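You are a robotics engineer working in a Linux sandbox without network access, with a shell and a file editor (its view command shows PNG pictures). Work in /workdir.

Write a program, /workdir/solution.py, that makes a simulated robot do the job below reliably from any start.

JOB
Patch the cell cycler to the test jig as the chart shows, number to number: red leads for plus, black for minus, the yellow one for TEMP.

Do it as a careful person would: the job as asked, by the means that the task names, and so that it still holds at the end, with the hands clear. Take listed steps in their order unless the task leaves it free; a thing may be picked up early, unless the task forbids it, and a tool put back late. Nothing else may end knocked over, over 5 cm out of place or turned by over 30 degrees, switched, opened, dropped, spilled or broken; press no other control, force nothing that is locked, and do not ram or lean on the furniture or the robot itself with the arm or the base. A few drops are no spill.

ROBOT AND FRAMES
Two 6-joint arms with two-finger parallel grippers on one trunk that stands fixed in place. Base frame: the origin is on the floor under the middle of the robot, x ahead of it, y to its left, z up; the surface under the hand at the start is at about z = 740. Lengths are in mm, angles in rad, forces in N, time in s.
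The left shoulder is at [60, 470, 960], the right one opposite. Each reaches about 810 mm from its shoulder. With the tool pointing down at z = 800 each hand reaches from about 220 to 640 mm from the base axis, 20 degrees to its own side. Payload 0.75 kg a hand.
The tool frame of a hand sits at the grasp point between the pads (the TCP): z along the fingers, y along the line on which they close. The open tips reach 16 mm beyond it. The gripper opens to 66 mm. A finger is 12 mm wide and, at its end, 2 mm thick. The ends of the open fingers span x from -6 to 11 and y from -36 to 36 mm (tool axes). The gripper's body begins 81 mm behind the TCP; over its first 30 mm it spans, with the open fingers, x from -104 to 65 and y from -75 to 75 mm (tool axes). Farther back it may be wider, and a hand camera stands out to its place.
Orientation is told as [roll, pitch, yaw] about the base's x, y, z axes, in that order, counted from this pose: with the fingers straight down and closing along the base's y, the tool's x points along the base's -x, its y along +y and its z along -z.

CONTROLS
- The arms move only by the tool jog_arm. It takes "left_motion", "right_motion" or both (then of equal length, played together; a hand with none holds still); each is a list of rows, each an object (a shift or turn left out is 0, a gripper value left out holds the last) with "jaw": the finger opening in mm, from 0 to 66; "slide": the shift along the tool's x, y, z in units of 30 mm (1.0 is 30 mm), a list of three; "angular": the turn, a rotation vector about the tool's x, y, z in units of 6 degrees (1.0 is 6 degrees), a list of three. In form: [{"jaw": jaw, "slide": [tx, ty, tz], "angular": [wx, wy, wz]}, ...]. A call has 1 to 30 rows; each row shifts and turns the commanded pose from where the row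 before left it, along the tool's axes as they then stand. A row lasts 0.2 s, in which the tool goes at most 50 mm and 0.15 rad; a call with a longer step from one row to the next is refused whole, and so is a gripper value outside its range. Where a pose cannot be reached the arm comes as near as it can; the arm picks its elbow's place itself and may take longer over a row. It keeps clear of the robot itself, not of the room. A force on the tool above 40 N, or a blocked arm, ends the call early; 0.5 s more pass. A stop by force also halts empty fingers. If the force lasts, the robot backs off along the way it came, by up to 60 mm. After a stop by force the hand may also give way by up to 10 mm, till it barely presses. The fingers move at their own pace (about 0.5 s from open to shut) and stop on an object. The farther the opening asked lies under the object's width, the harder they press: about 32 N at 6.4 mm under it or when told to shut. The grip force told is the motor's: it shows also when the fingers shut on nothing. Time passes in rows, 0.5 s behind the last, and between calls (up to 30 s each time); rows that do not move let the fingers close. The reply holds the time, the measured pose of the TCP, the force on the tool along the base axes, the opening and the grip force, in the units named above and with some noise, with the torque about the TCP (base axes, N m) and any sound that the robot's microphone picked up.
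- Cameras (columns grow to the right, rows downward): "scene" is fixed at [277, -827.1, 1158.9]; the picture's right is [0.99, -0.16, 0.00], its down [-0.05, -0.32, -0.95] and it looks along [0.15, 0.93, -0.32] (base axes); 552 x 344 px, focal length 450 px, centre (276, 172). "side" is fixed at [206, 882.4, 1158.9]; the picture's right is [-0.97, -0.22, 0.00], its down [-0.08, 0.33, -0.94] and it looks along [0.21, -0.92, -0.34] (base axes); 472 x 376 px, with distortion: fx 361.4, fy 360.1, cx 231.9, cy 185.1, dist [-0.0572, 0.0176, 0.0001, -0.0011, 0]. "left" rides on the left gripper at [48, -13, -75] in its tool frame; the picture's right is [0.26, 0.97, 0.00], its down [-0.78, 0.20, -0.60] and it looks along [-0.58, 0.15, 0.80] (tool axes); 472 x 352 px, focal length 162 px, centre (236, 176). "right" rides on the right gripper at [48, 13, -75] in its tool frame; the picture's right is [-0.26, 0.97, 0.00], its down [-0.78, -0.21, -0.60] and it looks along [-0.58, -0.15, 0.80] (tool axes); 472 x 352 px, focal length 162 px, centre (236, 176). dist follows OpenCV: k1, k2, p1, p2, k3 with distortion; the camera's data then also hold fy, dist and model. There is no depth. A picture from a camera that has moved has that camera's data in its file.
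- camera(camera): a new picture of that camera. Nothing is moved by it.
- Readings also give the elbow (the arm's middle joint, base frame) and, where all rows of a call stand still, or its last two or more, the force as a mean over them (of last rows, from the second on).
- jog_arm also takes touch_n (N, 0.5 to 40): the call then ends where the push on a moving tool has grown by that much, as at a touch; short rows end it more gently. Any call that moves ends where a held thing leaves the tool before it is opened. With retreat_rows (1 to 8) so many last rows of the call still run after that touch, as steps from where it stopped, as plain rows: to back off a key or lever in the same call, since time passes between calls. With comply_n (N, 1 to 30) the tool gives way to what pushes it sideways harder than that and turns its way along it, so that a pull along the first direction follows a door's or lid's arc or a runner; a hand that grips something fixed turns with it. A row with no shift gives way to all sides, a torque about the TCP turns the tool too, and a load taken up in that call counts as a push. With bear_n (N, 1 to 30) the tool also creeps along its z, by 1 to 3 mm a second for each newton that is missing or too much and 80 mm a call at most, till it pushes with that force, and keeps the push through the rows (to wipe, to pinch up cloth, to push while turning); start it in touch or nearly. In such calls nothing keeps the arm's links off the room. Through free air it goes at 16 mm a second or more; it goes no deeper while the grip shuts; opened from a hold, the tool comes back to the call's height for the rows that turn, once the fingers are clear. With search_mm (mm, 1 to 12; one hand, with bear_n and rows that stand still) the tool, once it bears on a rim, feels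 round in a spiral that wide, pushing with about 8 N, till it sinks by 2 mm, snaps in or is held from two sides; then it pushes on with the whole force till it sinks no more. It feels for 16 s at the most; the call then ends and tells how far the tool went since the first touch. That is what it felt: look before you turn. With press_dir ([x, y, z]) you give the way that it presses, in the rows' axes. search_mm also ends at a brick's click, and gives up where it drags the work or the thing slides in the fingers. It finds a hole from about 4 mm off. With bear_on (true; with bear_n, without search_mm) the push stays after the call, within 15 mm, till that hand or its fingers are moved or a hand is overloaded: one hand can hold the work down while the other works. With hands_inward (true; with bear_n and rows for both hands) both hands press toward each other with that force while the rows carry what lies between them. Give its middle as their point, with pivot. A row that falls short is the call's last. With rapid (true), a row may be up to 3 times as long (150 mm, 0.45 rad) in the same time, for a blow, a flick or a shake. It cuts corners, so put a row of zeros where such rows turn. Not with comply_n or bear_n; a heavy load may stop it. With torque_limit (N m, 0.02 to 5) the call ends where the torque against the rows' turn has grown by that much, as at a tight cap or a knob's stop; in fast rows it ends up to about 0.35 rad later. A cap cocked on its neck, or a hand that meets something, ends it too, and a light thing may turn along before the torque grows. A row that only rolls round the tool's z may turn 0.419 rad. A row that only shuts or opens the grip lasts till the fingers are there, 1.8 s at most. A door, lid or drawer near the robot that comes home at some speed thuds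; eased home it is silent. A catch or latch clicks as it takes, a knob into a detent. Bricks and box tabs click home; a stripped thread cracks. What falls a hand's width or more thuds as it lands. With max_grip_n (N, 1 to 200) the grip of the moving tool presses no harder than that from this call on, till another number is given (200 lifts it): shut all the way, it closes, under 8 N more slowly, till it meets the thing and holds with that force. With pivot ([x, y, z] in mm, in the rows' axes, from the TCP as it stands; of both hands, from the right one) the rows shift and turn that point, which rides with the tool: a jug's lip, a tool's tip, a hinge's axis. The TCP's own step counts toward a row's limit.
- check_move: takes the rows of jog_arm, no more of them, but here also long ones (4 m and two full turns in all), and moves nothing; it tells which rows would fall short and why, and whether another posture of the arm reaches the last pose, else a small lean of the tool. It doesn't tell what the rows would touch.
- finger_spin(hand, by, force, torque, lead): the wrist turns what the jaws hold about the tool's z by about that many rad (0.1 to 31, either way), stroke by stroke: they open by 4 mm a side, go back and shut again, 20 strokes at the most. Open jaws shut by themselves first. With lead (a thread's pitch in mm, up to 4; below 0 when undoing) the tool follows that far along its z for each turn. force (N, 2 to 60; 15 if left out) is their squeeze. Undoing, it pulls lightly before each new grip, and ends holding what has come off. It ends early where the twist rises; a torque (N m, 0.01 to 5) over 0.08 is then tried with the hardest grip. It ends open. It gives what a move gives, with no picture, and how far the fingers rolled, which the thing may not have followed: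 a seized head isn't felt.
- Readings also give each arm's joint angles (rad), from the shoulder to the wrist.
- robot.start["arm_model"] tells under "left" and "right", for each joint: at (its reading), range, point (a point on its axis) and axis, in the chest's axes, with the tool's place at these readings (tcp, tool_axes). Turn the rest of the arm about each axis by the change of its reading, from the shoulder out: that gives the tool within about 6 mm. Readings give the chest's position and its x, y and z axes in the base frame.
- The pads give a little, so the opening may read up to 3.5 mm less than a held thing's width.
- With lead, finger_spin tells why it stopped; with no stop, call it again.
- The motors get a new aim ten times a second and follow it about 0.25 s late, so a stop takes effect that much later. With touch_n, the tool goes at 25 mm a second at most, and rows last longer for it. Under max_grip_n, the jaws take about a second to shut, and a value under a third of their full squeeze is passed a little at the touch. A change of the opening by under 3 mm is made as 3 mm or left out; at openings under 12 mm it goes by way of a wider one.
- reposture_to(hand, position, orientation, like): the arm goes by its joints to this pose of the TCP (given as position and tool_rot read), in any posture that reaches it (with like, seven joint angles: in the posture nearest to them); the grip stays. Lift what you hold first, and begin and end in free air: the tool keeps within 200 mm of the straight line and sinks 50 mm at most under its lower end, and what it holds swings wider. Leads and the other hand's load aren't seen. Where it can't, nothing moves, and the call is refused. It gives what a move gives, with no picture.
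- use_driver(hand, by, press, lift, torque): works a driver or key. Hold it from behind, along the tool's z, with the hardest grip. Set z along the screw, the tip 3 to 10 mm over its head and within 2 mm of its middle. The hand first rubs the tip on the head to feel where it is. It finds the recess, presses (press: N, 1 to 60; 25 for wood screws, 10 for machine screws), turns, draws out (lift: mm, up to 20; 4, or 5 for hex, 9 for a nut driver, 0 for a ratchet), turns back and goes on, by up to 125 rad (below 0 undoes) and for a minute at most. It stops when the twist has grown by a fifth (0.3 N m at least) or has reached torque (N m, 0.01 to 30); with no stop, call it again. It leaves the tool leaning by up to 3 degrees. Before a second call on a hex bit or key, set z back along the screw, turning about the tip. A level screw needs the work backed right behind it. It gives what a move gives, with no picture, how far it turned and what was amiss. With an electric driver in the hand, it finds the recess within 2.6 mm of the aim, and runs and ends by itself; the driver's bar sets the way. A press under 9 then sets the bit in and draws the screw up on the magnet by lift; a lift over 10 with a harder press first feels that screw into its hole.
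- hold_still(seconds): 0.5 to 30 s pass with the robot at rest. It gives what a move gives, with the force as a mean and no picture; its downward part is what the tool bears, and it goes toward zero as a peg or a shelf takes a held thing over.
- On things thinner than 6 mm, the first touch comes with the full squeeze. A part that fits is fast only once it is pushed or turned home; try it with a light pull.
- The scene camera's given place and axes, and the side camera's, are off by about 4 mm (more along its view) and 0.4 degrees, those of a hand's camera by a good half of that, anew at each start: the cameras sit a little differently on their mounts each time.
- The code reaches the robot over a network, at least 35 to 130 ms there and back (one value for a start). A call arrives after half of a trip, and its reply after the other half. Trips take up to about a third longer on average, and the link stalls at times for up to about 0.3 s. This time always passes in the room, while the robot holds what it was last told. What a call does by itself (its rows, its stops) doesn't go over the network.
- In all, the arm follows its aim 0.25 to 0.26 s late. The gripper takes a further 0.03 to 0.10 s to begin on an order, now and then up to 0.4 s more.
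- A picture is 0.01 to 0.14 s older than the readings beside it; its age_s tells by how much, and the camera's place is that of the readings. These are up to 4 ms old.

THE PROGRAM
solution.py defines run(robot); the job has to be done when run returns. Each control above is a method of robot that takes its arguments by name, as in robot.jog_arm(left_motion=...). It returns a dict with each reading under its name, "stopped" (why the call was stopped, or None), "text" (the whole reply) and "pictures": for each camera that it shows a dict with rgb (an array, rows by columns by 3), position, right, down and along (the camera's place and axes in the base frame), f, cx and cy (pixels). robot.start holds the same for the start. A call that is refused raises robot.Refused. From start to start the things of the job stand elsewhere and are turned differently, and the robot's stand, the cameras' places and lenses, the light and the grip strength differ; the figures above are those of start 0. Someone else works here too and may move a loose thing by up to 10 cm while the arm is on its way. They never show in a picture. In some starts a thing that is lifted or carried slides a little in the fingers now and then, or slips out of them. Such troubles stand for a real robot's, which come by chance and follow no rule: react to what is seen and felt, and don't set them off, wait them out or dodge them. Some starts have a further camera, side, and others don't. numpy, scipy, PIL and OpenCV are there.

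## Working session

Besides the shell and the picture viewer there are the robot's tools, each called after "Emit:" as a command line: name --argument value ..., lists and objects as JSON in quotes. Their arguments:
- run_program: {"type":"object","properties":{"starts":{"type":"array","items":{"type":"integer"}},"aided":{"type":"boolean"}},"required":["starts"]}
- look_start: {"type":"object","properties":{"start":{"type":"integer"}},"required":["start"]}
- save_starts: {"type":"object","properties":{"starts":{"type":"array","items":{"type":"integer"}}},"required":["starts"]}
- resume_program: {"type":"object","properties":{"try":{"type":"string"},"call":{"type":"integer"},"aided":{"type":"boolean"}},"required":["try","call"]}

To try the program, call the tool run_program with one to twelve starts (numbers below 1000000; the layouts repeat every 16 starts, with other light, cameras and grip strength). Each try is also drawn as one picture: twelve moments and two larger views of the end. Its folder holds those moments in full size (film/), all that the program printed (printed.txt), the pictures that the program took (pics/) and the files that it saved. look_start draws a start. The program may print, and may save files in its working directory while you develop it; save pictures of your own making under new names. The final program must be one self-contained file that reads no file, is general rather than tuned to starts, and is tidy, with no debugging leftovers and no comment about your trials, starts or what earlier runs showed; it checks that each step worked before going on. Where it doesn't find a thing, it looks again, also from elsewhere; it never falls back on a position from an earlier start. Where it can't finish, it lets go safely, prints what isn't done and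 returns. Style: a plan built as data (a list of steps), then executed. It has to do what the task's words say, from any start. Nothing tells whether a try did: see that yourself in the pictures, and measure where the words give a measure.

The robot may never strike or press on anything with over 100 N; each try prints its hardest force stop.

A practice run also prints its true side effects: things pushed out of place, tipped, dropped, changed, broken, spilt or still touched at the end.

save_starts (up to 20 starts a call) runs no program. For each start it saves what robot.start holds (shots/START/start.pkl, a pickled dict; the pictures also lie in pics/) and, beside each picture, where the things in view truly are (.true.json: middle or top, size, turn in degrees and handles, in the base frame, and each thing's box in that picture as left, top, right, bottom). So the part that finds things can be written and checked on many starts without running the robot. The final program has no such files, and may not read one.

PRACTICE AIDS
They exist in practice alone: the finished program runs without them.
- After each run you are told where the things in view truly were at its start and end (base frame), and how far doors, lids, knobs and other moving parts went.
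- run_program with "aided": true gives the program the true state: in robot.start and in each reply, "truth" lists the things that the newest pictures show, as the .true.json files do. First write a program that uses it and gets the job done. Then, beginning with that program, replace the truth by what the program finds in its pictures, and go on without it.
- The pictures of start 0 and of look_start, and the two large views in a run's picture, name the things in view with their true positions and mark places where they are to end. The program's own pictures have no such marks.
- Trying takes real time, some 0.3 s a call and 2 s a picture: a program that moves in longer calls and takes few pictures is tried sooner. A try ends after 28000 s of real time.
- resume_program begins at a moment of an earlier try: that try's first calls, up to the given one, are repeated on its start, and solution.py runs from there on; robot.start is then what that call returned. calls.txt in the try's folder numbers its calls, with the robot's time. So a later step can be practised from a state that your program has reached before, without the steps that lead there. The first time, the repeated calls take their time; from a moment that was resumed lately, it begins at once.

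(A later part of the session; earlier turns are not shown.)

```bash
cd /workdir && cat src/20_world.py src/30_plugs.py
```

```text
# ---------------------------------------------------------------- boxes and calibration

TABLE = 740.
BOXES = ('cycler', 'jig')
BOX_TOP = {'cycler': TABLE + 67.5, 'jig': TABLE + 42.5}
BOX_OUTLINE = {'cycler': ((-51, -142), (109, 98)), 'jig': ((-51, -142), (169, 98))}
SOCKETS = {f'{n}{pole}': (x, 115. - 46 * n) for pole, x in (('+', 21.), ('-', -21.)) for n in (1, 2, 3, 4)}
SOCKETS['TEMP'] = (-1., -115.)
SOCKET_RADIUS = 10.35
COLOUR = {name: {'+': 'red', '-': 'black'}.get(name[-1], 'yellow') for name in SOCKETS}
ALL_SOCKETS = [(box, name) for box in BOXES for name in SOCKETS]
RING = np.array([heading(a) for a in np.arange(32) * np.pi / 16])


def round_spots(rgb):
    """Colour and pixel of every red, yellow or dark elliptic spot."""
    r, g, b = np.moveaxis(rgb, -1, 0)
    value = rgb.max(-1)
    masks = {'red': (r > 1.35 * g) & (r > 1.2 * b) & (r > 60) & (g < 1.5 * b + 10),
             'yellow': (r > 1.3 * b) & (g > 1.2 * b) & (r > .9 * g) & (r > 80) & (r < 1.6 * g),
             'black': value < .62 * cv2.morphologyEx(value, cv2.MORPH_CLOSE, np.ones((31, 31)))}
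    spots = []
    for colour, mask in masks.items():
        outlines, tree = cv2.findContours(mask.astype(np.uint8), cv2.RETR_CCOMP, cv2.CHAIN_APPROX_NONE)
        for k, outline in enumerate(outlines):
            if tree[0][k][3] < 0 and len(outline) >= 16:
                centre, axes, _ = cv2.fitEllipse(outline)
                if min(axes) > max(5, .4 * max(axes)) and abs(
                        cv2.contourArea(outline) / (np.pi / 4 * axes[0] * axes[1]) - 1) < .08:
                    spots.append((colour, np.array(centre)))
    return spots


def socket_edges(view, centres, reach):
    """Points on the sockets' rims: socket, place on the rim, pixel and outward normal."""
    rim = view.pixel(centres[:, None] + SOCKET_RADIUS * RING)
    spoke = rim - view.pixel(centres)[:, None]
    tangent = np.roll(rim, -1, 1) - np.roll(rim, 1, 1)
    normal = unit(tangent[..., ::-1] * [1, -1])
    normal *= np.sign((spoke * normal).sum(-1, keepdims=True))
    steps = np.arange(-reach - 1, reach + 1.01, .25)
    blue = sample(view.rgb[..., 2], rim[:, :, None] + steps[:, None] * normal[:, :, None])
    valid = np.isfinite(blue).all(-1) & ((view.depth(centres) > 30) & (norm(spoke).min(1) > 2.2))[:, None]
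    blue = np.nan_to_num(blue)
    rise, steps = blue[..., 6:] - blue[..., :-6], steps[3:-3]
    peak, top = rise.argmax(-1), rise.max(-1)
    valid &= (top > 18) & (peak > 1) & (peak < len(steps) - 2)
    weight = np.maximum(rise - .5 * top[..., None], 0) * (abs(steps - steps[peak][..., None]) < 1.6)
    shift = weight @ steps / (weight.sum(-1) + 1e-9)
    socket, place = np.nonzero(valid)
    return socket, place, (rim + shift[..., None] * normal)[valid], normal[valid]


class World:
    """Kalman estimate of both boxes' places and of each arm's joint and camera errors."""

    ARM_SPREAD = np.r_[.02, .02, .02, .06, .06, .08,        # joint offsets
                       .002, .003, .003, .008, .008, .01,   # joint play, new after every long move
                       3., 3., 3.,                          # offset of the position reading
                       1.6, 1.6, 2.2, .005, .005, .005]     # camera mount
    BOX_SPREAD = np.array([60., 60., .3])

    def __init__(self, start):
        self.chain = {hand: Chain(hand, start) for hand in HANDS}
        self.mount = {}
        for hand in HANDS:
            tool = Rotation.from_euler('xyz', start[hand + '_tool_rot']).as_matrix() @ TOOL_DOWN
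            self.mount[hand] = (np.array([47.65, 12.65 * SIDE[hand], -75.]),
                                turn(turn_vector(tool.T @ View(start['pictures'][hand]).R)))
        self.part = {'cycler': np.arange(3), 'jig': np.arange(3, 6),
                     'left': np.arange(6, 27), 'right': np.arange(27, 48)}
        self.state = np.zeros(48)
        self.cov = np.diag(np.r_[self.BOX_SPREAD, self.BOX_SPREAD, self.ARM_SPREAD, self.ARM_SPREAD] ** 2)
        self.found = set()

    def tool(self, hand, q, state=None):
        """True pose of the tool at read joint angles."""
        e = (self.state if state is None else state)[self.part[hand]]
        p, R = self.chain[hand].pose(q + e[:6] + e[6:12])
        return p + e[12:15], R

    def joints(self, hand, p, R, near=None):
        """Joint readings at which the tool truly has this pose."""
        e = self.state[self.part[hand]]
        return self.chain[hand].joints(p - e[12:15], R, near) - e[:6] - e[6:12]

    def camera_in_tool(self, hand, state=None):
        e = (self.state if state is None else state)[self.part[hand]]
        return self.mount[hand][0] + e[15:18], turn(e[18:]) @ self.mount[hand][1]

    def camera(self, hand, q, state=None):
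        p, R = self.tool(hand, q, state)
        offset, axes = self.camera_in_tool(hand, state)
        return p + R @ offset, R @ axes

    def box(self, box, state=None):
        x, y, yaw = (self.state if state is None else state)[self.part[box]]
        return np.array([x, y, BOX_TOP[box]]), turn(yaw * Z)

    def socket(self, box, name):
        p, R = self.box(box)
        return p + R[:, :2] @ SOCKETS[name]

    def sockets(self, state=None):
        local = np.array(list(SOCKETS.values()))
        return np.concatenate([p + local @ R[:, :2].T for p, R in (self.box(b, state) for b in BOXES)])

    def loosen(self, hand, travel):
        """The joints' play is known the less the farther they have moved."""
        play = self.part[hand][6:12]
        keep = np.exp(-travel / .25)
        self.state[play] *= keep
        self.cov[play] *= keep
        self.cov[:, play] *= keep
        self.cov[play, play] += (1 - keep ** 2) * self.ARM_SPREAD[6:12] ** 2

    def jostle(self, box):
        """A box that was touched may have shifted a little."""
        self.cov[self.part[box], self.part[box]] += np.array([1.5, 1.5, .012]) ** 2

    def solve(self, hand, misfit, state=None, rounds=4):
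        """Robust iterated Kalman step for residuals given in standard deviations."""
        used = np.r_[np.arange(6), self.part[hand]]
        state = (self.state if state is None else state).copy()
        prior = np.linalg.inv(self.cov)
        for _ in range(rounds):
            r = misfit(state)
            J = np.zeros((len(r), len(state)))
            for k in used:
                nudged = state.copy()
                nudged[k] += 1e-5
                J[:, k] = (misfit(nudged) - r) / 1e-5
            step = np.zeros(len(state))
            for width in (20., 8., 4., 2., 1., 1., 1.):
                weight = 1 / (1 + ((r + J @ step) / width) ** 2) ** 2
                information = prior + J.T * weight @ J
                step = -np.linalg.solve(information, prior @ (state - self.state) + J.T * weight @ r)
            state += step
        return state, np.linalg.inv(information)

    def find_boxes(self, hand, q, view):
        """Match the socket pattern to the round spots of a picture; returns the boxes seen."""
        spots = round_spots(view.rgb)
        if len(spots) < 5:
            return []
        uv = np.array([s[1] for s in spots])
        pattern = np.array([complex(*xy) for xy in SOCKETS.values()])
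        alike = np.array([[COLOUR[name] == s[0] for s in spots] for name in SOCKETS])
        index, pixels, seen = [], [], []
        for b, box in enumerate(BOXES):
            places = view.on_level(uv, BOX_TOP[box])
            around = np.nan_to_num(sample(view.rgb, view.pixel(places[:, None] + 14 * RING)))
            r, g, bl = np.median(around, axis=1).T
            fits = alike & (view.ray(uv)[:, 2] < -.2) & ((bl > 1.3 * r) == (box == 'jig')) & (g < 1.25 * bl)
            w = places[:, 0] + 1j * places[:, 1]
            pairs, best = np.argwhere(fits), (0,)
            for i, m in pairs:
                for j, n in pairs[pairs[:, 0] > i]:
                    spin = (w[n] - w[m]) / (pattern[j] - pattern[i])
                    if abs(abs(spin) - 1) < .2 and spin.real > 0:
                        origin = w[m] - spin * pattern[i]
                        gap = np.where(fits, abs((origin + spin * pattern)[:, None] - w), 99)
                        score = np.maximum(0, 1 - (gap.min(1) / 9) ** 2).sum()
                        if score > best[0]:
                            best = (score, origin, spin, gap)
            if best[0] < 4.5:
                continue
            _, origin, spin, gap = best
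            hit = np.flatnonzero(gap.min(1) < 9)
            if 8 not in hit and len(set(hit % 4)) < 4:
                continue
            part, place = self.part[box], np.array([origin.real, origin.imag, np.angle(spin)])
            if box not in self.found:
                self.state[part] = place
                self.cov[part], self.cov[:, part] = 0, 0
                self.cov[part, part] = self.BOX_SPREAD ** 2
                self.found.add(box)
            seen.append(box)
            index += list(9 * b + hit)
            pixels += list(uv[gap.argmin(1)[hit]])

        def misfit(state, spread):
            view.p, view.R = self.camera(hand, q, state)
            return (view.pixel(self.sockets(state)[index]) - pixels).ravel() / spread

        if seen:
            rough, _ = self.solve(hand, lambda s: misfit(s, 6.))
            self.state, self.cov = self.solve(hand, lambda s: misfit(s, 1.5), rough)
            view.p, view.R = self.camera(hand, q)
        return seen

    def best_shift(self, view):
        """The shift of the camera, by up to a centimetre, that lays the sockets best on the picture."""
        centres = self.sockets()
        centres = centres[(view.depth(centres) > 30) & np.isfinite(sample(view.rgb[..., 2], view.pixel(centres)))]
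        centres = centres[np.argsort(norm(centres - view.p))[:6]]
        shifts = np.mgrid[-10:11:2., -10:11:2., -8:9:1.].reshape(3, -1).T
        inner, outer = (sample(view.rgb[..., 2], view.pixel(centres[:, None] + radius * RING[::2] - shifts[:, None, None]))
                        for radius in (SOCKET_RADIUS - 2.5, SOCKET_RADIUS + 2.5))
        rise = np.nan_to_num(np.clip((outer - inner) / (outer + 20) * 3, -1, 1)).mean(-1)
        return shifts[((np.maximum(rise, 0) ** 2).sum(1) - norm(shifts) / 60).argmax()]

    def track(self, hand, q, view):
        """Refine the estimate on the sockets' rims; returns the share of each rim that fits."""
        self.cov[np.arange(6), np.arange(6)] += np.tile([.1, .1, .0005], 2) ** 2
        shown, state, cov = np.zeros(len(ALL_SOCKETS)), self.state, self.cov
        view.p = view.p + self.best_shift(view)
        for reach in (3.5, 2.):
            socket, place, uv, normal = socket_edges(view, self.sockets(state), reach)
            if len(socket) < 25:
                shown[:] = 0
                break

            def misfit(s):
                view.p, view.R = self.camera(hand, q, s)
                rim = self.sockets(s)[socket] + SOCKET_RADIUS * RING[place]
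                return ((view.pixel(rim) - uv) * normal).sum(1) / .9

            state, cov = self.solve(hand, misfit, state, rounds=2)
            shown = np.bincount(socket[abs(misfit(state)) < .8], minlength=len(shown)) / len(RING)
        if (shown > .55).sum() >= 2 or shown.max() > .7:
            self.state, self.cov = state, cov
        else:
            shown[:] = 0
        view.p, view.R = self.camera(hand, q)
        return dict(zip(ALL_SOCKETS, shown))


# ---------------------------------------------------------------- seeing plugs

PIN_TIP, BODY_FRONT, PLUG_END = 26., 12., -26.   # along a plug, from its middle
PLUG_RADIUS = 6.2
SEEN = .58                                       # least score of a match that counts

# A finger as two convex pieces: tool x, distance outward from the pad, tool z.
FINGER = [np.array(piece, float) for piece in (
    [(8, 0, 16), (-4, 0, 16), (8, 2.5, 16), (-4, 2.5, 16), (19, 5.5, -38), (19, 22, -38),
     (-29, 8, -57), (-29, 28, -57), (12, 8, -60), (12, 28, -60)],
    [(19, 5.5, -38), (19, 24, -38), (26, 6, -47), (26, 28, -47), (27, 7, -56), (27, 30, -56),
     (20, 8, -80), (20, 30, -80), (-29, 8, -57), (-29, 28, -57), (-29, 8, -100), (-29, 30, -100)])]

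# Stretches of a plug's outline: along, across, and the outward direction in the same terms.
OUTLINE = np.array(
    [[(s, side * PLUG_RADIUS, 0, side) for s in along]
     for along in ((-16, -12, -8, -4), (1, 4, 7, 10)) for side in (-1, 1)]
    + [[(s, side * r, 0, side) for s, r in ((-20, 4.2), (-22, 3.7), (-24, 3.2), (-27.5, 2.1))] for side in (-1, 1)]
    + [[(BODY_FRONT, side * r, 1, 0) for r in (3., 3.6, 4.2, 4.8)] for side in (-1, 1)]
    + [[(s, side * 2., 0, side) for s in (17, 19, 21)] + [(PIN_TIP - .1, side * .5, 1, 0)] for side in (-1, 1)])
PIN = slice(8, 10)
SCATTER = np.random.default_rng(0).uniform(-1, 1, (240, 5)) * (np.arange(240) > 0)[:, None]


def ramp(value, low, high):
    return np.clip((value - low) / (high - low), 0, 1)


def colour_maps(rgb):
    """For each lead colour, how much every pixel looks like it (0 to 1)."""
    r, g, b = np.moveaxis(cv2.GaussianBlur(rgb, (0, 0), .6) + 6, -1, 0)
    hue = (g - b) / np.maximum(r - b, 1)
    return {'red': ramp(r / g, 1.15, 1.6) * ramp(r / b, 1.1, 1.4) * ramp(hue, .5, .3),
            'yellow': ramp(g / b, 1.2, 1.55) * ramp(r / g, .8, .95) * ramp(hue, .35, .55),
            'black': (ramp(g / r, 1.75, 1.35) * ramp(r / g, 1.6, 1.25) * ramp(b / r, 1.9, 1.5)
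                      * ramp(g / b, 1.5, 1.25) * ramp(g, 140, 95))}


def finger_mask(picture, camera, opening):
    """Pixels that the hand's own fingers cover."""
    view = View(picture, camera)
    mask = np.zeros(view.rgb.shape[:2], np.uint8)
    for side in (-1, 1):
        for piece in FINGER:
            corners = view.pixel((piece + opening / 2 * Y) * [1, side, 1])
            cv2.fillConvexPoly(mask, cv2.convexHull(np.round(corners).astype(np.int32)), 1)
    return mask > 0


class Plug:
    """A plug's colour, its middle, the direction of its pin and how well it was seen."""

    def __init__(self, colour, centre, axis, score=0.):
        self.colour, self.centre, self.axis, self.score = colour, centre, axis, score

    def at(self, along):
        return self.centre + along * self.axis

    def seen_from(self, p, R):
        return Plug(self.colour, R.T @ (self.centre - p), R.T @ self.axis, self.score)

    @property
    def yaw(self):
        return np.arctan2(self.axis[1], self.axis[0])


class HandView(View):
    """A hand camera's picture, prepared for matching plugs; the fingers are left out."""

    def __init__(self, picture, pose, camera, opening):
        super().__init__(picture, pose)
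        hidden = np.where(finger_mask(picture, camera, opening), np.nan, 0).astype(np.float32)
        self.shade = np.log(cv2.GaussianBlur(self.rgb, (0, 0), .5) + 15) + hidden[..., None]
        self.like = {colour: like + hidden for colour, like in colour_maps(self.rgb).items()}

    def evidence(self, colour, centres, axes, gap):
        """Per pose and point of the outline: how clearly the picture shows that edge (0 to 1)."""
        across = unit(np.cross(axes, centres - self.p))
        lip = np.cross(axes, across) * np.sign(((centres - self.p) * axes).sum(1) + BODY_FRONT)[:, None]
        frame = np.stack([axes, across, lip], 1)
        s, t, ds, dt = OUTLINE.reshape(-1, 4).T
        bulge = np.sqrt(PLUG_RADIUS ** 2 - t * t) * (s == BODY_FRONT)

        def values(image, outward):
            points = centres[:, None] + np.c_[s + outward * ds, t + outward * dt, bulge] @ frame
            return sample(image, self.pixel(points).reshape(-1, *OUTLINE.shape[:2], 2))

        contrast = norm(values(self.shade, gap) - values(self.shade, -gap))
        like = values(self.like[colour], -2.2)
        beyond = np.nan_to_num(values(self.like[colour], 2.6))
        like = like * (1 - .5 * beyond)
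        like[:, PIN] = 1 - .7 * like[:, PIN]
        return like * np.tanh(contrast / .3) * (1 + .2 * contrast)

    def match(self, colour, centres, axes, gap=1.8):
        """How well plugs at these poses fit the picture; about 1 for a clear one."""
        parts = np.nan_to_num(self.evidence(colour, centres, axes, gap), nan=.25).mean(-1)
        return np.exp(np.log(parts + .05).mean(-1)) - .05

    def refine(self, plug, shifts, leans=()):
        """The best fitting pose within the given shifts of the middle and changes of the axis."""
        shifts, leans = np.array(shifts), np.reshape(leans, (-1, 3))
        centre, axis = plug.centre, plug.axis
        for scale, gap in ((1, 1.8), (.6, 1.5), (.35, 1.1), (.2, .8), (.1, .7)):
            centres = centre + scale * SCATTER[:, :len(shifts)] @ shifts
            axes = unit(axis + scale * SCATTER[:, 5 - len(leans):] @ leans)
            best = np.argsort(-self.match(plug.colour, centres, axes, gap))[:5]
            centre, axis = centres[best].mean(0), unit(axes[best].mean(0))
        return Plug(plug.colour, centre, axis, self.match(plug.colour, centre[None], axis[None])[0])

    def lying_plugs(self, colour, level, inside):
        """Plugs of one colour on a level surface, at places for which inside() holds."""
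        size = self.focal[0] / max(self.p[2] - level, 60)
        solid = cv2.blur(np.nan_to_num(self.like[colour]), (int(6 * size) | 1,) * 2) > .6
        stride = max(1, int(2.4 * size))
        seeds = np.argwhere(solid[::stride, ::stride])[:, ::-1] * stride
        seeds = self.on_level(seeds[self.ray(seeds)[:, 2] < -.55], level + PLUG_RADIUS)
        seeds = seeds[inside(seeds)]
        around = sample(self.shade, self.pixel(seeds[:, None] + 10 * RING))
        apart = np.nan_to_num(norm(around - sample(self.shade, self.pixel(seeds))[:, None]), nan=1) > .2
        along = np.nan_to_num(sample(self.like[colour], self.pixel(seeds[:, None] + 9 * RING))) > .4
        seed, way = np.nonzero(np.roll(apart, 8, 1) & np.roll(apart, -8, 1) & along & np.roll(along, 16, 1))
        centres, axes, plugs = seeds[seed], RING[way], []
        score = self.match(colour, centres, axes) if len(seed) else np.zeros(1)
        while score.max() > .45:
            k = score.argmax()
            ways = [self.refine(Plug(colour, centres[k] + shift * axes[k], way * axes[k]),
                                [2.5 * X, 2.5 * Y], .12 * np.cross(Z, axes[k])) for way, shift in ((1, 0), (-1, -8))]
            plugs.append(max(ways, key=lambda plug: plug.score + .3 * self.shine(plug)))
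            offset = centres - centres[k]
            score[(abs(offset @ axes[k]) < 28) & (norm(np.cross(offset, axes[k])) < 8)] = 0
        return [plug for plug in plugs if plug.score > SEEN]

    def shine(self, plug):
        """How much whiter the pin is than the body."""
        pin, body = (sample(self.shade, self.pixel(plug.at(np.c_[along]))).min(1).mean()
                     for along in ([16, 19, 22], [-9, -3, 3]))
        return np.nan_to_num(pin - body)

    def blobs(self, colour, distance):
        """How much each pixel lies in a patch of this colour that is about as wide as a plug."""
        size = self.focal[0] / distance
        solid = cv2.blur(np.nan_to_num(self.like[colour]), (int(10 * size) | 1,) * 2)
        return solid - .8 * cv2.morphologyEx(solid, cv2.MORPH_OPEN, np.ones((int(24 * size) | 1,) * 2))

    def follow(self, plug, reach, lean=.06):
        """A free plug's pose in this picture, when it is known within a few millimetres."""
        ahead = unit(plug.centre - self.p)
        side = unit(np.cross(plug.axis, ahead))
        centres = plug.centre + np.mgrid[-reach:reach + 1, -reach:reach + 1].reshape(2, -1).T @ [side, plug.axis]
        best = centres[self.match(plug.colour, centres, np.tile(plug.axis, (len(centres), 1))).argmax()]
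        return self.refine(Plug(plug.colour, best, plug.axis), [6 * ahead, 1.2 * side, 1.5 * plug.axis], lean * side)


def hanging_plug(views, colour, near):
    """The plug that hangs near a place, from two pictures taken well apart."""
    blobs = [view.blobs(colour, view.depth(near)) for view in views]

    def cover(points):
        return np.prod([np.nan_to_num(sample(b, view.pixel(points))) for b, view in zip(blobs, views)], 0)

    seeds = near + np.mgrid[-60:61:2., -60:61:2., -40:61:3.].reshape(3, -1).T
    seeds = seeds[np.argsort(-cover(seeds))[:900]]
    leans = np.mgrid[-1:1.01:.125, -1:1.01:.125].reshape(2, -1).T
    axes = np.array([turn([*lean, 0]) @ -Z for lean in leans if norm(lean) <= 1])
    seeds, axes = np.repeat(seeds, len(axes), 0), np.tile(axes, (len(seeds), 1))
    best = np.argsort(-cover(seeds) - cover(seeds - 11 * axes) - cover(seeds + 11 * axes))[:6000]
    centres, axes = (seeds + 4 * axes)[best], axes[best]
    best = np.prod([view.match(colour, centres, axes) for view in views], 0).argmax()
    plugs = [view.follow(Plug(colour, centres[best], axes[best]), 4, .15) for view in views]
    rays = [unit(plug.centre - view.p) for plug, view in zip(plugs, views)]
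    axis = unit(np.cross(*(np.cross(ray, plug.axis) for ray, plug in zip(rays, plugs))))
    across = [np.eye(3) - np.outer(ray, ray) for ray in rays]
    centre = np.linalg.solve(sum(across), sum(A @ view.p for A, view in zip(across, views)))
    return Plug(colour, centre, -axis * np.sign(axis[2]), min(plug.score for plug in plugs))
```

```bash
cd /workdir && cat dev.py r1.py e1.py mk.sh sum.sh last.sh ed.py show.py seeks.py; grep -n "def seek" -A16 old/src_020/40_arms.py; grep -n "def hover" -A75 runs/021_start0/solution.py
```

```text
import pickle,time,traceback,zlib
np.set_printoptions(precision=1,suppress=True,linewidth=200)
LOG=[];T0=time.time()
def wrap_(cls,name,after):
    f=getattr(cls,name)
    def g(s,*a,**k):
        r=f(s,*a,**k);after(s,r,*a,**k);return r
    setattr(cls,name,g)
def _look(s,v,*a,**k):
    if traceback.extract_stack()[-3].name in('seat','enter') and TRUTH:print('  T%d'%len(LOG),*['%d,%d,%d t%d y%d'%(*t[1],t[3] or 0,t[2] or 0) for t in truth(s.pose[0],25)],end='')
    v.tag=len(LOG);v.found=[]
    LOG.append(('cam',dict(pic=v.picture,hand=s.hand,q=s.q,state=s.world.state.copy(),width=s.opening,where=traceback.extract_stack()[-3].name,found=v.found,held=s.plug and vars(s.plug).copy(),call=CALLS[0],truth=list(TRUTH))))
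wrap_(Arm,'look',_look)
def _fol(v,p,near,*a):
    v.found.append(vars(p).copy())
    if len(a)<2:print('  follow',v.tag,p.centre,p.centre-near.centre,(p.axis*57)[:2],round(p.score,2))
wrap_(HandView,'follow',_fol)
_hp=hanging_plug
def hanging_plug(views,c,near):
    t=time.process_time();p=_hp(views,c,near);print('  hang',views[0].tag,p.centre,(p.axis*57)[:2],round(p.score,2),truth(p.centre,80),round(time.process_time()-t,1));return p
def _lying(v,P,*a):
    v.found+=[vars(p).copy() for p in P];print('  lying',v.tag,[(p.centre.round().astype(int).tolist(),round(np.degrees(p.yaw)),round(float(p.score),2)) for p in P])
wrap_(HandView,'lying_plugs',_lying)
def _h(p):return p and (np.array([p.centre@HELD_AXIS,p.centre[1],p.centre@HELD_DEPTH,p.axis[1]*57,p.axis@HELD_DEPTH*57]),round(float(p.score),2))
wrap_(Job,'grip',lambda s,r,arm,*a,**k:print('  grip',arm.hand,_h(arm.plug),arm.opening))
wrap_(Job,'check_grip',lambda s,r,arm,*a,**k:print('  check',len(LOG)-1,arm.hand,_h(arm.plug),arm.opening))
JOINTS=[]
wrap_(Arm,'read',lambda s,r,reply:hasattr(s,'aim') and JOINTS.append((s.hand,CALLS[0],s.q,s.aim,s.force,s.torque,[f.name for f in traceback.extract_stack()[-7:-2]])))
CALLS=[0];TRUTH=[];CP={}
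class Spy:
    def __init__(s,r):s.r=r;s.start=r.start;s.Refused=r.Refused;LOG.append(('start',r.start))
    def __getattr__(s,n):
        def f(**k):
            try:o=getattr(s.r,n)(**k)
            except s.r.Refused as e:
                print('  REFUSED',n,str(e)[:200]);raise
            CALLS[0]+=1
            if o.get('truth') and n=='camera':TRUTH[:]=o['truth'] if isinstance(o['truth'],list) else [o['truth']]
            if n=='camera' and 'heard' in o['text']:print('  NOTE camera',o['text'])
            if n!='camera':
                LOG.append((n,{a:b for a,b in o.items() if a not in('pictures','truth','text')}))
                x=[l for l in o['text'].split('\n') if not l.startswith(('the left tool went','the right tool went','stops so far','stopped in row','left_','right_','chest','time_s','left joints','right joints'))]
                if (x and x!=['heard: snap']) or (o['stopped'] and 'sank' not in o['stopped']):print('  NOTE',CALLS[0],n,o['stopped'],x)
            return o
        return f
def snap(robot,cams=('scene','side')):
    for k in cams:
        if k in robot.start['pictures']:LOG.append(('fixed',dict(pic=robot.camera(camera=k)['pictures'][k],name=k)))
def truth(near,r=60):
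    return [(t['name'][0],t['centre'],t.get('yaw'),t.get('tilt')) for t in TRUTH if 'plug' in t.get('name','') and norm(np.array(t['centre'])-near)<r]
def _plain(x):
    if isinstance(x,Plug):return ('PLUG',dict(vars(x)))
    if isinstance(x,Arm):return ('ARM',x.hand)
    if isinstance(x,dict):return {_plain(k):_plain(v) for k,v in x.items()}
    if isinstance(x,list):return [_plain(v) for v in x]
    return x
def _rich(x,j):
    if isinstance(x,tuple) and len(x)==2 and isinstance(x[0],str):
        if x[0]=='PLUG':
            p=Plug(None,None,None);vars(p).update(x[1]);return p
        if x[0]=='ARM':return j.arms[x[1]]
    if isinstance(x,dict):return {_rich(k,j):_rich(v,j) for k,v in x.items()}
    if isinstance(x,list):return [_rich(v,j) for v in x]
    return x
def _parts(j):return dict(job=j,world=j.world,**j.arms)
def checkpoint(j):
    CP[CALLS[0]]=pickle.dumps({n:{k:_plain(v) for k,v in vars(o).items() if k not in('robot','world','arms','chain','other','view')} for n,o in _parts(j).items()})
def begin(robot):
    robot=Spy(robot)
    if 'RESUME' not in globals():return robot,Job(robot)
    start,cp,CALLS[0]=pickle.loads(zlib.decompress(RESUME))
    robot.start=start;LOG[0]=('start',start);j=Job(robot)
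    for n,d in pickle.loads(cp).items():vars(_parts(j)[n]).update({k:_rich(v,j) for k,v in d.items()})
    return robot,j
def finish():
    pickle.dump(JOINTS,open('joints.pkl','wb'));pickle.dump(CP,open('cp.pkl','wb'))
    print('real s',round(time.time()-T0));pickle.dump(LOG,open('log.pkl','wb'));print('\n'*3000)
def run(robot):
  robot,j=begin(robot)
  try:
    j.survey();fails=0
    for name in '1+ 2+ 3+ 4+ TEMP 4- 3- 2- 1-'.split():
      while True:
        try:
          for st in (j.take_lead,j.take_other_end,j.regrip,j.carry,j.plug_in,j.let_go):
            print('==',name,st.__name__,CALLS[0]);checkpoint(j);st(name)
          break
        except Mishap as e:
          print('MISHAP',name,CALLS[0],len(LOG),e);snap(robot);[a.look() for a in j.arms.values()];fails+=1
          if fails>2:raise
          checkpoint(j);j.recover(name)
      a=j.arms['left'];a.travel([470,70,930],picking(-.25));a.jaw(66);a.look();j.park(a)
  except Exception:
    print(traceback.format_exc()[-900:]);snap(robot);[a.look() for a in j.arms.values()]
  finish()
def tilt(a):
    snap(a.robot,(a.hand,));LOG.pop()
    return ' '.join('(%d %d %d t%d)'%(*t[1],t[3] or 0) for t in truth(a.pose[0],30))
def trial(j,a,name,err,force,ang):
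    box=j.box[a];u=unit(a.pose[1][:,2]*[1,1,0]);F=np.array([u,np.cross(Z,u),Z]);at=lambda:F@j.offset(a,name)
    l=j.hover(a,name,np.array(err+[0])@F);print(a.hand,err,force,ang,(F@l)[:2],tilt(a),end=' ')
    a.stab(force);print('stab',at(),end=' ')
    for k in range(2):
        a.wag(ang);print('wag',at(),end=' ')
        if at()[2]<-5:break
    print(tilt(a),end=' ')
    if at()[2]<-4:
        a.bear(*j.over(a,name,at()[2]*Z+BIAS[a.hand]*u),7);print('centred',at(),tilt(a),end=' ')
        for f in (0,-6,-11,-16,-20,-24):
            a.press(f)
            if at()[2]>0:break
    print()
    a.move(*j.over(a,name,at()*[1,1,0]@F+14*Z),step=10)
BIAS=dict(left=1.7,right=0)
def run(robot):
  robot,j=begin(robot);name='1+'
  try:
    for n,err in enumerate([[0,0],[0,1.5],[-1.5,0],[1.5,0],[0,-1.5],[-2.5,0],[2.5,0],[0,0]]):
      for a in j.arms.values():trial(j,a,name,[err[0]+BIAS[a.hand],err[1]],3,[.012,.022])
  except Exception:
    print(traceback.format_exc()[-600:])
  finish()
# mk.sh script [run call]
cd /workdir; cat src/[1-5]*.py > lib.py; cat src/*.py dev.py $1 > solution.py
[ -n "$2" ] && python - $2 $3 <<'F'
import sys,pickle,glob,zlib,numpy as np
r=glob.glob('runs/'+sys.argv[1]+'*')[0];s=pickle.load(open(r+'/log.pkl','rb'))[0][1];s.pop('truth',None)
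for p in s['pictures'].values():p['rgb']=np.zeros((2,2,3),np.uint8)
c=int(sys.argv[2]);open('solution.py','a').write('\nRESUME=%r\n'%zlib.compress(pickle.dumps((s,pickle.load(open(r+'/cp.pkl','rb'))[c],c))))
F
python -c "import solution"
cd /workdir; date; n=${1:-$(ls runs | tail -1 | cut -c1-3)}
for r in runs/$n*; do echo "## $r leads $(grep -c '^==.*let_go' $r/printed.txt) stabs $(grep -c ' stab ' $r/printed.txt) pushes $(grep -c ' push ' $r/printed.txt)"; grep -E 'MISHAP|NOTE|REFUSED|Error|real s|ot done' $r/printed.txt | sed 's/; the commanded pose is now the measured one//; s/approached as far as the arm can//' | cut -c1-170 | head -${2:-14}; done
# last.sh [exclude-regex]: printed text of the newest run(s)
cd /workdir; n=$(ls runs | tail -1 | cut -c1-3)
for r in runs/$n*; do echo "#### $r"; grep -v '^$' $r/printed.txt | grep -Ev "${1:-rims}|\^\^" | cut -c1-${2:-260}; done
def sub(f,a,b,n=1):
    s=open(f).read();assert s.count(a)>=1,(f,a);assert n==0 or s.count(a)==n,(f,a,s.count(a));open(f,'w').write(s.replace(a,b))
def cut(f,a,z,b):
    s=open(f).read();i=s.index(a);j=s.index(z,i+1) if z else len(s);open(f,'w').write(s[:i]+b+s[j:])
G,Wd,P,A,J='src/10_geom.py','src/20_world.py','src/30_plugs.py','src/40_arms.py','src/50_job.py'
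from dbg import *
# show.py run cols scale idx... (c suffix: crop round the fingers)
run=glob.glob('runs/'+sys.argv[1]+'*')[0];L=pickle.load(open(run+'/log.pkl','rb'));W=World(L[0][1]);ims=[]
if len(sys.argv)==2:
    print(' '.join('%d:%s'%(i,(o['hand'][0]+'.'+o['where'][:9]) if t=='cam' else o['name']) for i,(t,o) in enumerate(L) if t in('cam','fixed')));sys.exit()
s=float(sys.argv[3]);sel=[]
for a in sys.argv[4:]:
    c=a.endswith('!');a=a.rstrip('!')
    if a.lstrip('-').isdigit():
        a=int(a);sel.append(([i for i,(t,o) in enumerate(L) if t in('cam','fixed')][a] if a<0 else a,c))
    else:sel+=[(i,c) for i,(t,o) in enumerate(L) if t in('cam','fixed') and a in (o.get('where'),o.get('name'))]
for i,c in sel:
    t,o=L[i]
    if t=='cam':
        W.state=o['state'];v=View(o['pic'],W.camera(o['hand'],o['q']));P=[Plug(**p) for p in o['found']]
        if o['held']:
            p,R=W.tool(o['hand'],o['q']);h=o['held'];P.append(Plug(h['colour'],p+R@h['centre'],R@h['axis'],h['score']))
    else:v=View(o['pic']);P=[]
    v.W=W if t=='cam' else None
    if c:
        im=draw(v,P,s*3);im=im[int(80*3*s):int(197*3*s),int(157*3*s):int(314*3*s)].copy();cv2.putText(im,str(i),(3,12),0,.45,(0,255,255))
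    else:im=draw(v,P,s,str(i))
    ims.append(im)
mont(ims,'v/m.png',int(sys.argv[2]),1)
from dbg import *
np.set_printoptions(formatter={'float':lambda x:'%5.1f'%x})
for r in sorted(sum([glob.glob('runs/'+a+'*') for a in sys.argv[2:]],[])):
    Jn=pickle.load(open(r+'/joints.pkl','rb'));L=pickle.load(open(r+'/log.pkl','rb'));W=World(L[0][1])
    T={int(l.split()[0]):float(l.split()[1]) for l in open(r+'/calls.txt') if l[0].isdigit()}
    for h in HANDS:
        if h[0] not in sys.argv[1]:continue
        R=[x for x in Jn if x[0]==h]
        for a,b,c in zip(R,R[1:],R[2:]):
            if b[6][-2:]==['seek','note']:
                (p0,R0),(p1,R1),(p2,R2)=[W.chain[h].pose(x[2]) for x in(a,b,c)]
                u=unit((p0-W.chain[h].shoulder)*[1,1,0]);F=np.array([u,np.cross(Z,u),Z]);tip=HELD_CENTRE+26*HELD_AXIS
                print(r[5:8]+r[-1],h[0],b[1],'r%d'%norm((p0-W.chain[h].shoulder)[:2]),'t%4.1f'%(T.get(b[1],0)-T.get(b[1]-1,0)),'lag0 %3d'%(1e3*(a[2]-a[3])[1]),'dtip',F@(p1+R1@tip-p0-R0@tip),'rot',57*F@turn_vector(R1@R0.T),'F',F@b[4])
157:    def seek(self, force, radius, lean):
158-        """Feel round for the hole under the pin, leaning toward the shoulder as the soft arm drifts away."""
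159-        p, R = self.pose
160-        way = unit(-Z - lean * unit((p - self.chain.shoulder) * [1, 1, 0]))
161-        return self.note(self.robot.jog_arm(**{self.hand + '_motion': [{}] * 3}, bear_n=force, search_mm=radius,
162-                                            press_dir=(way @ R).tolist()), seeking=True)
163-
164-
165-def eased(count):
166-    u = np.arange(1, count + 1) / count
167-    return u * u * (3 - 2 * u)
168-
169-
170-def jog(aims, jaw=None):
171-    """Play each given arm's aims, all at the same time."""
172-    rows = {arm.hand + '_motion': arm.rows(path) for arm, path in aims.items()}
173-    count = max(map(len, rows.values()))
855:    def hover(self, arm, name):
856-        bias = np.zeros(3)
857-        self.check_grip(arm)
858-        for attempt in range(4):
859-            if attempt:
860-                arm.move(*self.over(arm, name, 12 * Z - bias))
861-            arm.move(*self.over(arm, name, 4 * Z - bias), step=8)
862-            view = arm.look()
863-            miss = self.offset(arm, name) * [1, 1, 0]
864-            print('  hover', arm.hand, self.offset(arm, name), view.rims[self.box[arm], name], sum(view.rims.values()))
865-            if norm(miss) < 1.4 + .3 * attempt:
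866-                break
867-            bias += .6 * miss
868-
869-    def seat(self, arm, name):
870-        box = self.box[arm]
871-        self.hover(arm, name)
872-        arm.firm = arm.snapped = False
873-        for radius in (4, 6):
874-            arm.seek(8, radius, .2)
875-            self.world.jostle(box)
876-            arm.look()
877-            print('  seek', arm.hand, self.offset(arm, name), arm.snapped)
878-            if self.offset(arm, name)[2] < -3:
879-                break
880-        for shift, forces in PUSHES:
881-            at = self.offset(arm, name)
882-            if arm.snapped or not -17 < at[2] < -3 or norm(at[:2]) > 7:
883-                break
884-            p, R = self.over(arm, name, at[2] * Z)
885-            arm.bear(p + shift * R @ HELD_DEPTH, R, 9)
886-            for force in forces:
887-                if not arm.snapped:
888-                    arm.press(force)
889-            self.world.jostle(box)
890-            arm.look()
891-            print('  push', arm.hand, shift, self.offset(arm, name), arm.force, arm.snapped)
892-        if not arm.snapped:
893-            raise Mishap(f'the plug did not go into {name} of the {box}')
894-        arm.press(2)
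895-        arm.firm = True
896-        self.seated.add((box, name))
897-
898-    def plug_in(self, name):
899-        for arm in self.arms.values():
900-            self.seat(arm, name)
901-
902-    def let_go(self, name):
903-        for arm in self.arms.values():
904-            arm.plug = None
905-        jog({arm: [arm.aim] for arm in self.arms.values()}, 26)
906-        move({arm: (arm.pose[0] - 50 * arm.pose[1][:, 2], arm.pose[1]) for arm in self.arms.values()})
907-        move({arm: (np.array([330, 40 - 290 * arm.inward, 930]), plugging(0)) for arm in self.arms.values()})
908-
909-    def pull_out(self, arm, name):
910-        box = self.box[arm]
911-        for force in (12, 17, 21, 24, 27, 30):
912-            arm.press(-force)
913-            print('  pull', force, arm.tip - self.world.socket(box, name), arm.force)
914-            if arm.tip[2] > BOX_TOP[box]:
915-                return self.seated.discard((box, name))
916-        raise Mishap('the plug does not come out')
917-
918-    def recover(self, name):
919-        for arm in self.arms.values():
920-            if not arm.plug:
921-                arm.jaw(26)
922-                p, R = arm.pose
923-                arm.move(p - 70 * R[:, 2])
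924-                self.park(arm)
925-        holders = [arm for arm in self.arms.values() if arm.plug]
926-        for arm in holders:
927-            at = arm.tip - self.world.socket(self.box[arm], name)
928-            if norm(at[:2]) < 10 and at[2] < -2:
929-                self.pull_out(arm, name)
930-        if holders:
```

View /workdir/start0/pics/000_scene.png

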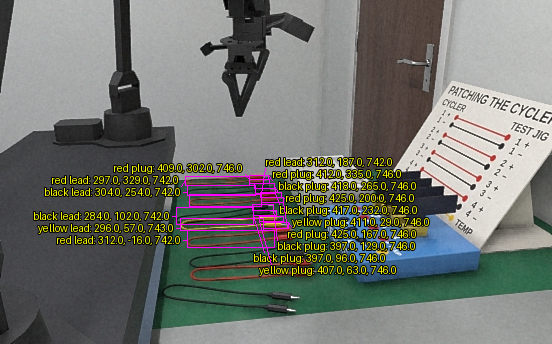

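```bash
cd /workdir && python seeks.py r 017 018 019 020 021 | cut -c1-140; python seeks.py l 020 021 | cut -c1-140; grep -E "hover|seek|push|check" runs/021_start0/printed.txt | head -60
```

```text
0170 r 67 r700 t 5.2 lag0  53 dtip [  0.3  -0.2   1.8] rot [  0.1  -0.1  -0.1] F [  2.2  -0.1   0.5]
0170 r 79 r702 t 4.4 lag0   4 dtip [  6.7  -2.0 -16.9] rot [ -0.9  -3.0   0.3] F [ -3.7  -0.3   4.7]
0170 r 82 r706 t11.2 lag0  31 dtip [  5.6  -0.8  -3.3] rot [ -3.2  -7.6  -0.8] F [  1.5   0.4   1.9]
0170 r 130 r671 t12.1 lag0  53 dtip [ -0.0   0.5   3.7] rot [ -0.0  -0.2  -0.2] F [ -1.0  -0.4   1.1]
0170 r 139 r671 t 4.0 lag0   6 dtip [  7.3  -1.9 -17.3] rot [ -0.7  -2.7   0.7] F [ -1.4   0.5   3.2]
0170 r 142 r677 t 7.7 lag0  32 dtip [  2.5   0.6  -3.3] rot [ -0.6  -4.5  -0.2] F [  1.7   0.8   2.6]
0170 r 197 r645 t10.9 lag0  45 dtip [  0.4   0.5   3.2] rot [ -0.2  -0.1  -0.1] F [ -0.7  -0.6  -0.2]
0170 r 200 r645 t12.0 lag0  30 dtip [ -1.0  -0.4   0.5] rot [  0.1   0.2  -0.2] F [ -1.3  -0.1   0.3]
0170 r 206 r646 t 4.4 lag0   3 dtip [  5.8  -0.5 -14.1] rot [ -0.5  -2.5   1.4] F [ -1.7  -0.1   3.0]
0170 r 209 r650 t 8.7 lag0  30 dtip [  4.5   1.0  -4.1] rot [ -0.6  -6.1   0.1] F [ -0.1   1.3   1.5]
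0170 r 268 r621 t17.7 lag0  49 dtip [ -0.4   0.3   4.2] rot [  0.0  -0.2  -0.0] F [  3.2   0.7  -2.6]
0170 r 271 r621 t18.0 lag0  27 dtip [ -0.4  -0.1   0.5] rot [ -0.1  -0.1  -0.1] F [  1.0   0.9   0.2]
0171 r 59 r685 t 8.4 lag0  51 dtip [ -0.9   0.1   1.5] rot [ -0.0   0.0  -0.1] F [  0.4   0.4  -0.2]
0171 r 62 r684 t13.3 lag0  33 dtip [  0.1  -0.7   1.3] rot [  0.1  -0.1  -0.0] F [ -0.5  -0.5  -1.1]
0171 r 68 r684 t 6.5 lag0   5 dtip [  8.5  -2.5 -14.1] rot [ -1.3  -4.6   0.7] F [ -1.1   0.5   3.4]
0171 r 71 r690 t14.2 lag0  32 dtip [  2.6  -0.1  -8.5] rot [ -0.5  -4.4   0.4] F [ -2.4   0.0   3.2]
0171 r 122 r650 t 5.8 lag0  43 dtip [  0.2   0.3   1.4] rot [ -0.0  -0.1   0.0] F [  1.5   0.3  -0.6]
0171 r 125 r650 t10.4 lag0  30 dtip [  0.8  -0.1   1.6] rot [  0.1  -0.3   0.1] F [  0.7  -0.2   0.1]
0171 r 131 r652 t 9.3 lag0   9 dtip [  6.2  -2.1 -20.6] rot [ -0.1  -3.2   1.2] F [ -4.3  -0.1   3.4]
0171 r 180 r621 t 3.3 lag0  44 dtip [ -0.1   0.3   0.1] rot [  0.1   0.0  -0.2] F [  0.9   0.2  -0.6]
0171 r 183 r620 t12.2 lag0  27 dtip [  1.0   0.2   1.6] rot [  0.2  -0.3  -0.1] F [  0.7   0.2  -0.6]
0171 r 192 r620 t17.6 lag0   7 dtip [  8.7  -2.5  -9.8] rot [ -1.0  -2.1  -0.5] F [ -0.7  -1.2   9.2]
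0171 r 195 r628 t15.4 lag0  28 dtip [  8.2   1.7 -14.1] rot [ -0.2  -4.3   0.3] F [ -0.7  -0.1  -0.4]
0172 r 59 r673 t 4.6 lag0  51 dtip [  0.0   0.3   1.5] rot [ -0.0  -0.2  -0.1] F [  1.2  -0.8   0.3]
0172 r 62 r672 t14.2 lag0  32 dtip [  1.9  -0.7   3.8] rot [ -0.1  -0.8  -0.1] F [  1.8   0.1   0.8]
0172 r 68 r674 t 6.1 lag0   8 dtip [  5.2  -4.2 -21.5] rot [ -1.0  -3.1   0.4] F [ -5.3   0.2   3.6]
0172 r 124 r638 t 6.8 lag0  40 dtip [ -0.4   0.1   1.0] rot [ -0.1   0.0  -0.1] F [ -2.6  -1.1  -0.1]
0172 r 127 r637 t 9.8 lag0  29 dtip [  0.1  -0.1   0.8] rot [ -0.1   0.0   0.0] F [ -1.0  -0.7   0.7]
0172 r 136 r639 t 6.7 lag0   6 dtip [  6.1  -2.7 -22.6] rot [ -1.3  -3.6  -0.6] F [  1.5   1.2   0.6]
0172 r 185 r612 t14.2 lag0  46 dtip [ -0.2   0.6   3.0] rot [ -0.1  -0.2  -0.0] F [  2.9  -0.1  -3.1]
0173 r 61 r707 t 3.3 lag0  57 dtip [ -0.2   0.0   0.7] rot [ -0.0  -0.1  -0.1] F [  0.8   0.0  -0.8]
0173 r 64 r707 t11.5 lag0  32 dtip [  0.4  -0.4   1.4] rot [ -0.1  -0.1  -0.1] F [  0.4   1.0  -0.9]
0173 r 70 r708 t 4.0 lag0   7 dtip [  8.8  -4.6 -16.9] rot [ -1.3  -2.6  -0.4] F [  0.6   0.9   3.2]
0173 r 73 r716 t16.2 lag0  31 dtip [  3.2  -0.6  -6.7] rot [ -1.1  -3.4  -1.9] F [ -5.6  -1.0   3.2]
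0173 r 122 r678 t 3.5 lag0  54 dtip [ -0.3  -0.1   1.2] rot [ -0.0   0.0  -0.1] F [ -0.8  -0.1   0.6]
0173 r 125 r677 t11.7 lag0  32 dtip [  0.3  -0.4   1.2] rot [ -0.0  -0.1  -0.1] F [ -2.2  -0.9  -0.2]
0173 r 131 r679 t 8.4 lag0   6 dtip [ 10.2  -1.5 -19.0] rot [ -0.7  -4.2   0.7] F [  1.6   1.0   2.3]
0193 r 123 r677 t10.4 lag0  53 dtip [  0.3   0.5   3.0] rot [ -0.1  -0.2   0.0] F [ -2.4  -0.3   0.0]
0193 r 137 r678 t 7.4 lag0   4 dtip [  2.9  -0.1 -13.6] rot [ -0.1  -2.7   0.4] F [  6.3   0.2  -3.1]
0193 r 151 r673 t 9.3 lag0 108 dtip [ -1.2  -0.0   2.1] rot [  0.1   0.0  -0.0] F [  1.1   0.4   0.7]
0193 r 165 r674 t 3.7 lag0   6 dtip [  1.5   0.4  -6.9] rot [ -0.5  -1.8   0.2] F [ -2.1   0.9   2.7]
0193 r 179 r674 t 9.5 lag0  53 dtip [ -0.0  -0.8   3.0] rot [ -0.0  -0.2  -0.1] F [  5.5   0.7  -2.4]
0193 r 193 r671 t17.8 lag0   4 dtip [  0.6  -0.7  -8.5] rot [ -0.4  -1.4   1.0] F [ -1.5   0.3  10.1]
0193 r 207 r672 t 6.6 lag0  51 dtip [ -0.1  -0.9   1.9] rot [ -0.1  -0.0  -0.1] F [ -3.0   0.5  -0.6]
0210 r 62 r702 t12.3 lag0  13 dtip [  0.4   0.0  -1.2] rot [  0.1  -0.0  -0.0] F [  2.6   0.3   0.2]
0211 r 62 r686 t 5.7 lag0  12 dtip [ -0.5   0.0  -1.2] rot [  0.0   0.2   0.1] F [ -3.9  -1.4   0.2]
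0211 r 84 r686 t 4.3 lag0  10 dtip [  1.6  -1.7  -9.5] rot [ -0.2  -2.2   0.6] F [  1.8  -0.6   1.3]
0211 r 144 r651 t 6.1 lag0   7 dtip [  1.0  -0.1   0.3] rot [  0.1  -0.1  -0.0] F [  0.7   0.5  -1.0]
0211 r 155 r652 t18.3 lag0   8 dtip [  6.3  -2.9  -8.5] rot [ -1.8  -1.4  -3.3] F [ -3.9  -5.7  10.1]
0213 r 60 r708 t 4.0 lag0   9 dtip [ -0.1  -0.2  -0.1] rot [  0.0   0.0  -0.1] F [  1.4  -0.9  -0.2]
0213 r 74 r710 t15.3 lag0  10 dtip [ -1.5   1.3 -15.5] rot [ -0.0  -1.9   1.1] F [  2.6   2.0   2.6]
0214 r 58 r668 t10.4 lag0   3 dtip [  0.7  -0.4  -1.1] rot [  0.1   0.2   0.1] F [ -1.3  -0.0  -0.6]
0214 r 66 r668 t17.8 lag0   4 dtip [ -1.5  -1.9 -10.5] rot [ -1.0  -1.2  -3.2] F [ -4.7   0.6   9.6]
0215 r 60 r713 t 3.5 lag0   6 dtip [  0.2   0.0  -0.2] rot [  0.3  -0.0  -0.0] F [ -2.1   0.0  -0.6]
0215 r 71 r715 t18.6 lag0   9 dtip [  6.4   0.5  -5.2] rot [  0.8  -2.4   4.4] F [-12.5  -1.0  13.6]
0215 r 75 r720 t17.5 lag0  33 dtip [ -7.9   2.3  -6.6] rot [  0.1  -3.4   2.3] F [ -3.3   0.3   2.3]
0216 r 62 r707 t 4.8 lag0   9 dtip [ -0.2   0.1  -0.5] rot [  0.2   0.1  -0.1] F [ -1.5  -0.9  -0.2]
0217 r 58 r711 t 9.9 lag0   6 dtip [  1.3  -0.3   0.1] rot [  0.1  -0.1   0.1] F [  0.8   1.0  -0.2]
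0217 r 68 r711 t 6.6 lag0   8 dtip [  1.7  -1.2 -10.4] rot [ -0.3  -2.7   0.7] F [  0.1   0.7   0.4]
0217 r 119 r679 t10.7 lag0   5 dtip [  1.3  -0.2  -0.4] rot [  0.2  -0.2  -0.1] F [  2.1   0.1  -0.2]
0217 r 130 r681 t18.5 lag0   6 dtip [  2.8  -1.7 -11.7] rot [ -0.2  -2.2  -0.1] F [  7.7   0.0   9.3]
0210 l 62 r528 t12.3 lag0   1 dtip [ -0.5  -2.0 -13.9] rot [  0.7  -3.9   0.3] F [ -2.2  -0.4   2.6]
0211 l 62 r515 t 5.7 lag0   5 dtip [ -2.0   0.1 -10.6] rot [  0.5  -1.8   0.0] F [ -1.9  -0.9   2.6]
0211 l 84 r512 t 4.3 lag0   2 dtip [  0.1  -0.1   0.1] rot [ -0.2  -0.1   0.1] F [ -4.3  -0.3   3.5]
0211 l 144 r534 t 6.1 lag0   8 dtip [ -1.0   0.3 -11.1] rot [  0.1  -1.8  -0.4] F [ -4.6  -1.0   3.5]
0211 l 155 r533 t18.3 lag0   7 dtip [  0.1   0.1  -0.1] rot [ -0.1  -0.0   0.3] F [ -1.1  -0.2   4.5]
0213 l 60 r518 t 4.0 lag0   2 dtip [  2.0   0.3 -14.4] rot [  0.1  -2.0   0.3] F [ -3.5  -0.7   3.1]
0213 l 74 r519 t15.3 lag0   7 dtip [  0.1   0.2  -0.1] rot [ -0.1   0.0   0.0] F [ -1.0  -1.5   1.7]
0214 l 58 r528 t10.4 lag0   2 dtip [  1.4  -0.5 -17.2] rot [  0.8  -1.8  -0.3] F [ -0.6  -0.0   3.2]
0214 l 66 r529 t17.8 lag0   7 dtip [  0.2   0.0  -0.1] rot [ -0.1   0.2   0.0] F [ -1.3   0.8   4.2]
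0215 l 60 r533 t 3.5 lag0   5 dtip [  2.6  -0.5 -11.8] rot [  0.6  -1.7  -0.4] F [ -2.2  -0.7   3.4]
0215 l 71 r536 t18.6 lag0  10 dtip [ -0.0   0.1  -0.0] rot [ -0.2  -0.1  -0.0] F [  5.8  -1.5   1.3]
0215 l 75 r536 t17.5 lag0  20 dtip [ -0.0   0.0   0.1] rot [  0.0   0.0   0.1] F [  0.5   0.3   1.4]
0216 l 62 r519 t 4.8 lag0   2 dtip [  1.8  -1.2 -13.3] rot [  0.1  -1.9   0.2] F [ -1.9  -0.8   2.5]
0217 l 58 r520 t 9.9 lag0   5 dtip [  0.2  -0.1 -13.5] rot [  0.8  -2.8   0.1] F [ -5.5   0.8   2.2]
0217 l 68 r520 t 6.6 lag0   6 dtip [  0.0  -0.1  -0.0] rot [  0.0  -0.0   0.1] F [ -4.1  -0.1   2.3]
0217 l 119 r537 t10.7 lag0   3 dtip [  1.8  -0.2 -16.5] rot [  0.7  -1.9  -0.1] F [ -5.3  -0.8   3.9]
0217 l 130 r538 t18.5 lag0  19 dtip [  0.2   0.0   0.0] rot [  0.0  -0.1  -0.0] F [ -0.9   0.1   1.2]
  check 53 left (array([ 9.3, -0.2,  8.5,  1.1,  0.3]), 0.82) 10.4
  check 54 right (array([8.8, 0.8, 6.8, 0.5, 0.4]), 0.82) 10.4
  check 56 left (array([9.5, 0.1, 8.5, 1.1, 0.3]), 0.82) 10.4
  T58  hover left [ 1.8 -0.2  4.7] 1.0 4.25
  T61  hover left [1.  1.3 5.5] 1.0 4.28125
  T65  seek left [-0.6  0.2 -9.2] False
  T69  push left 0 [  0.    0.1 -10.5] [-4.5  2.6 20.6] False
  T73  push left 0 [ -0.3   0.2 -11.3] [-0.6  0.3 18.9] False
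  T77  push left 2.5 [ -0.2   0.  -14.8] [-12.3   2.9  26.5] False
  T81  push left -2.5 [ -0.    0.1 -14.9] [ 0.2  1.5 24.2] False
  T85  push left 1 [  0.7   0.3 -15.2] [-10.6   3.1  27.6] False
  T89  push left -1.5 [  0.2   0.4 -15.4] [ 1.   1.2 23.6] False
  T93  push left 4.5 [  1.6   0.1 -16.2] [-13.1   3.4  29.6] False
  T97  push left -4.5 [  1.3   0.5 -16.4] [ 0.9 -0.8 23.8] False
    print('==',name,st.__name__,CALLS[0]);checkpoint(j);st(name)
```

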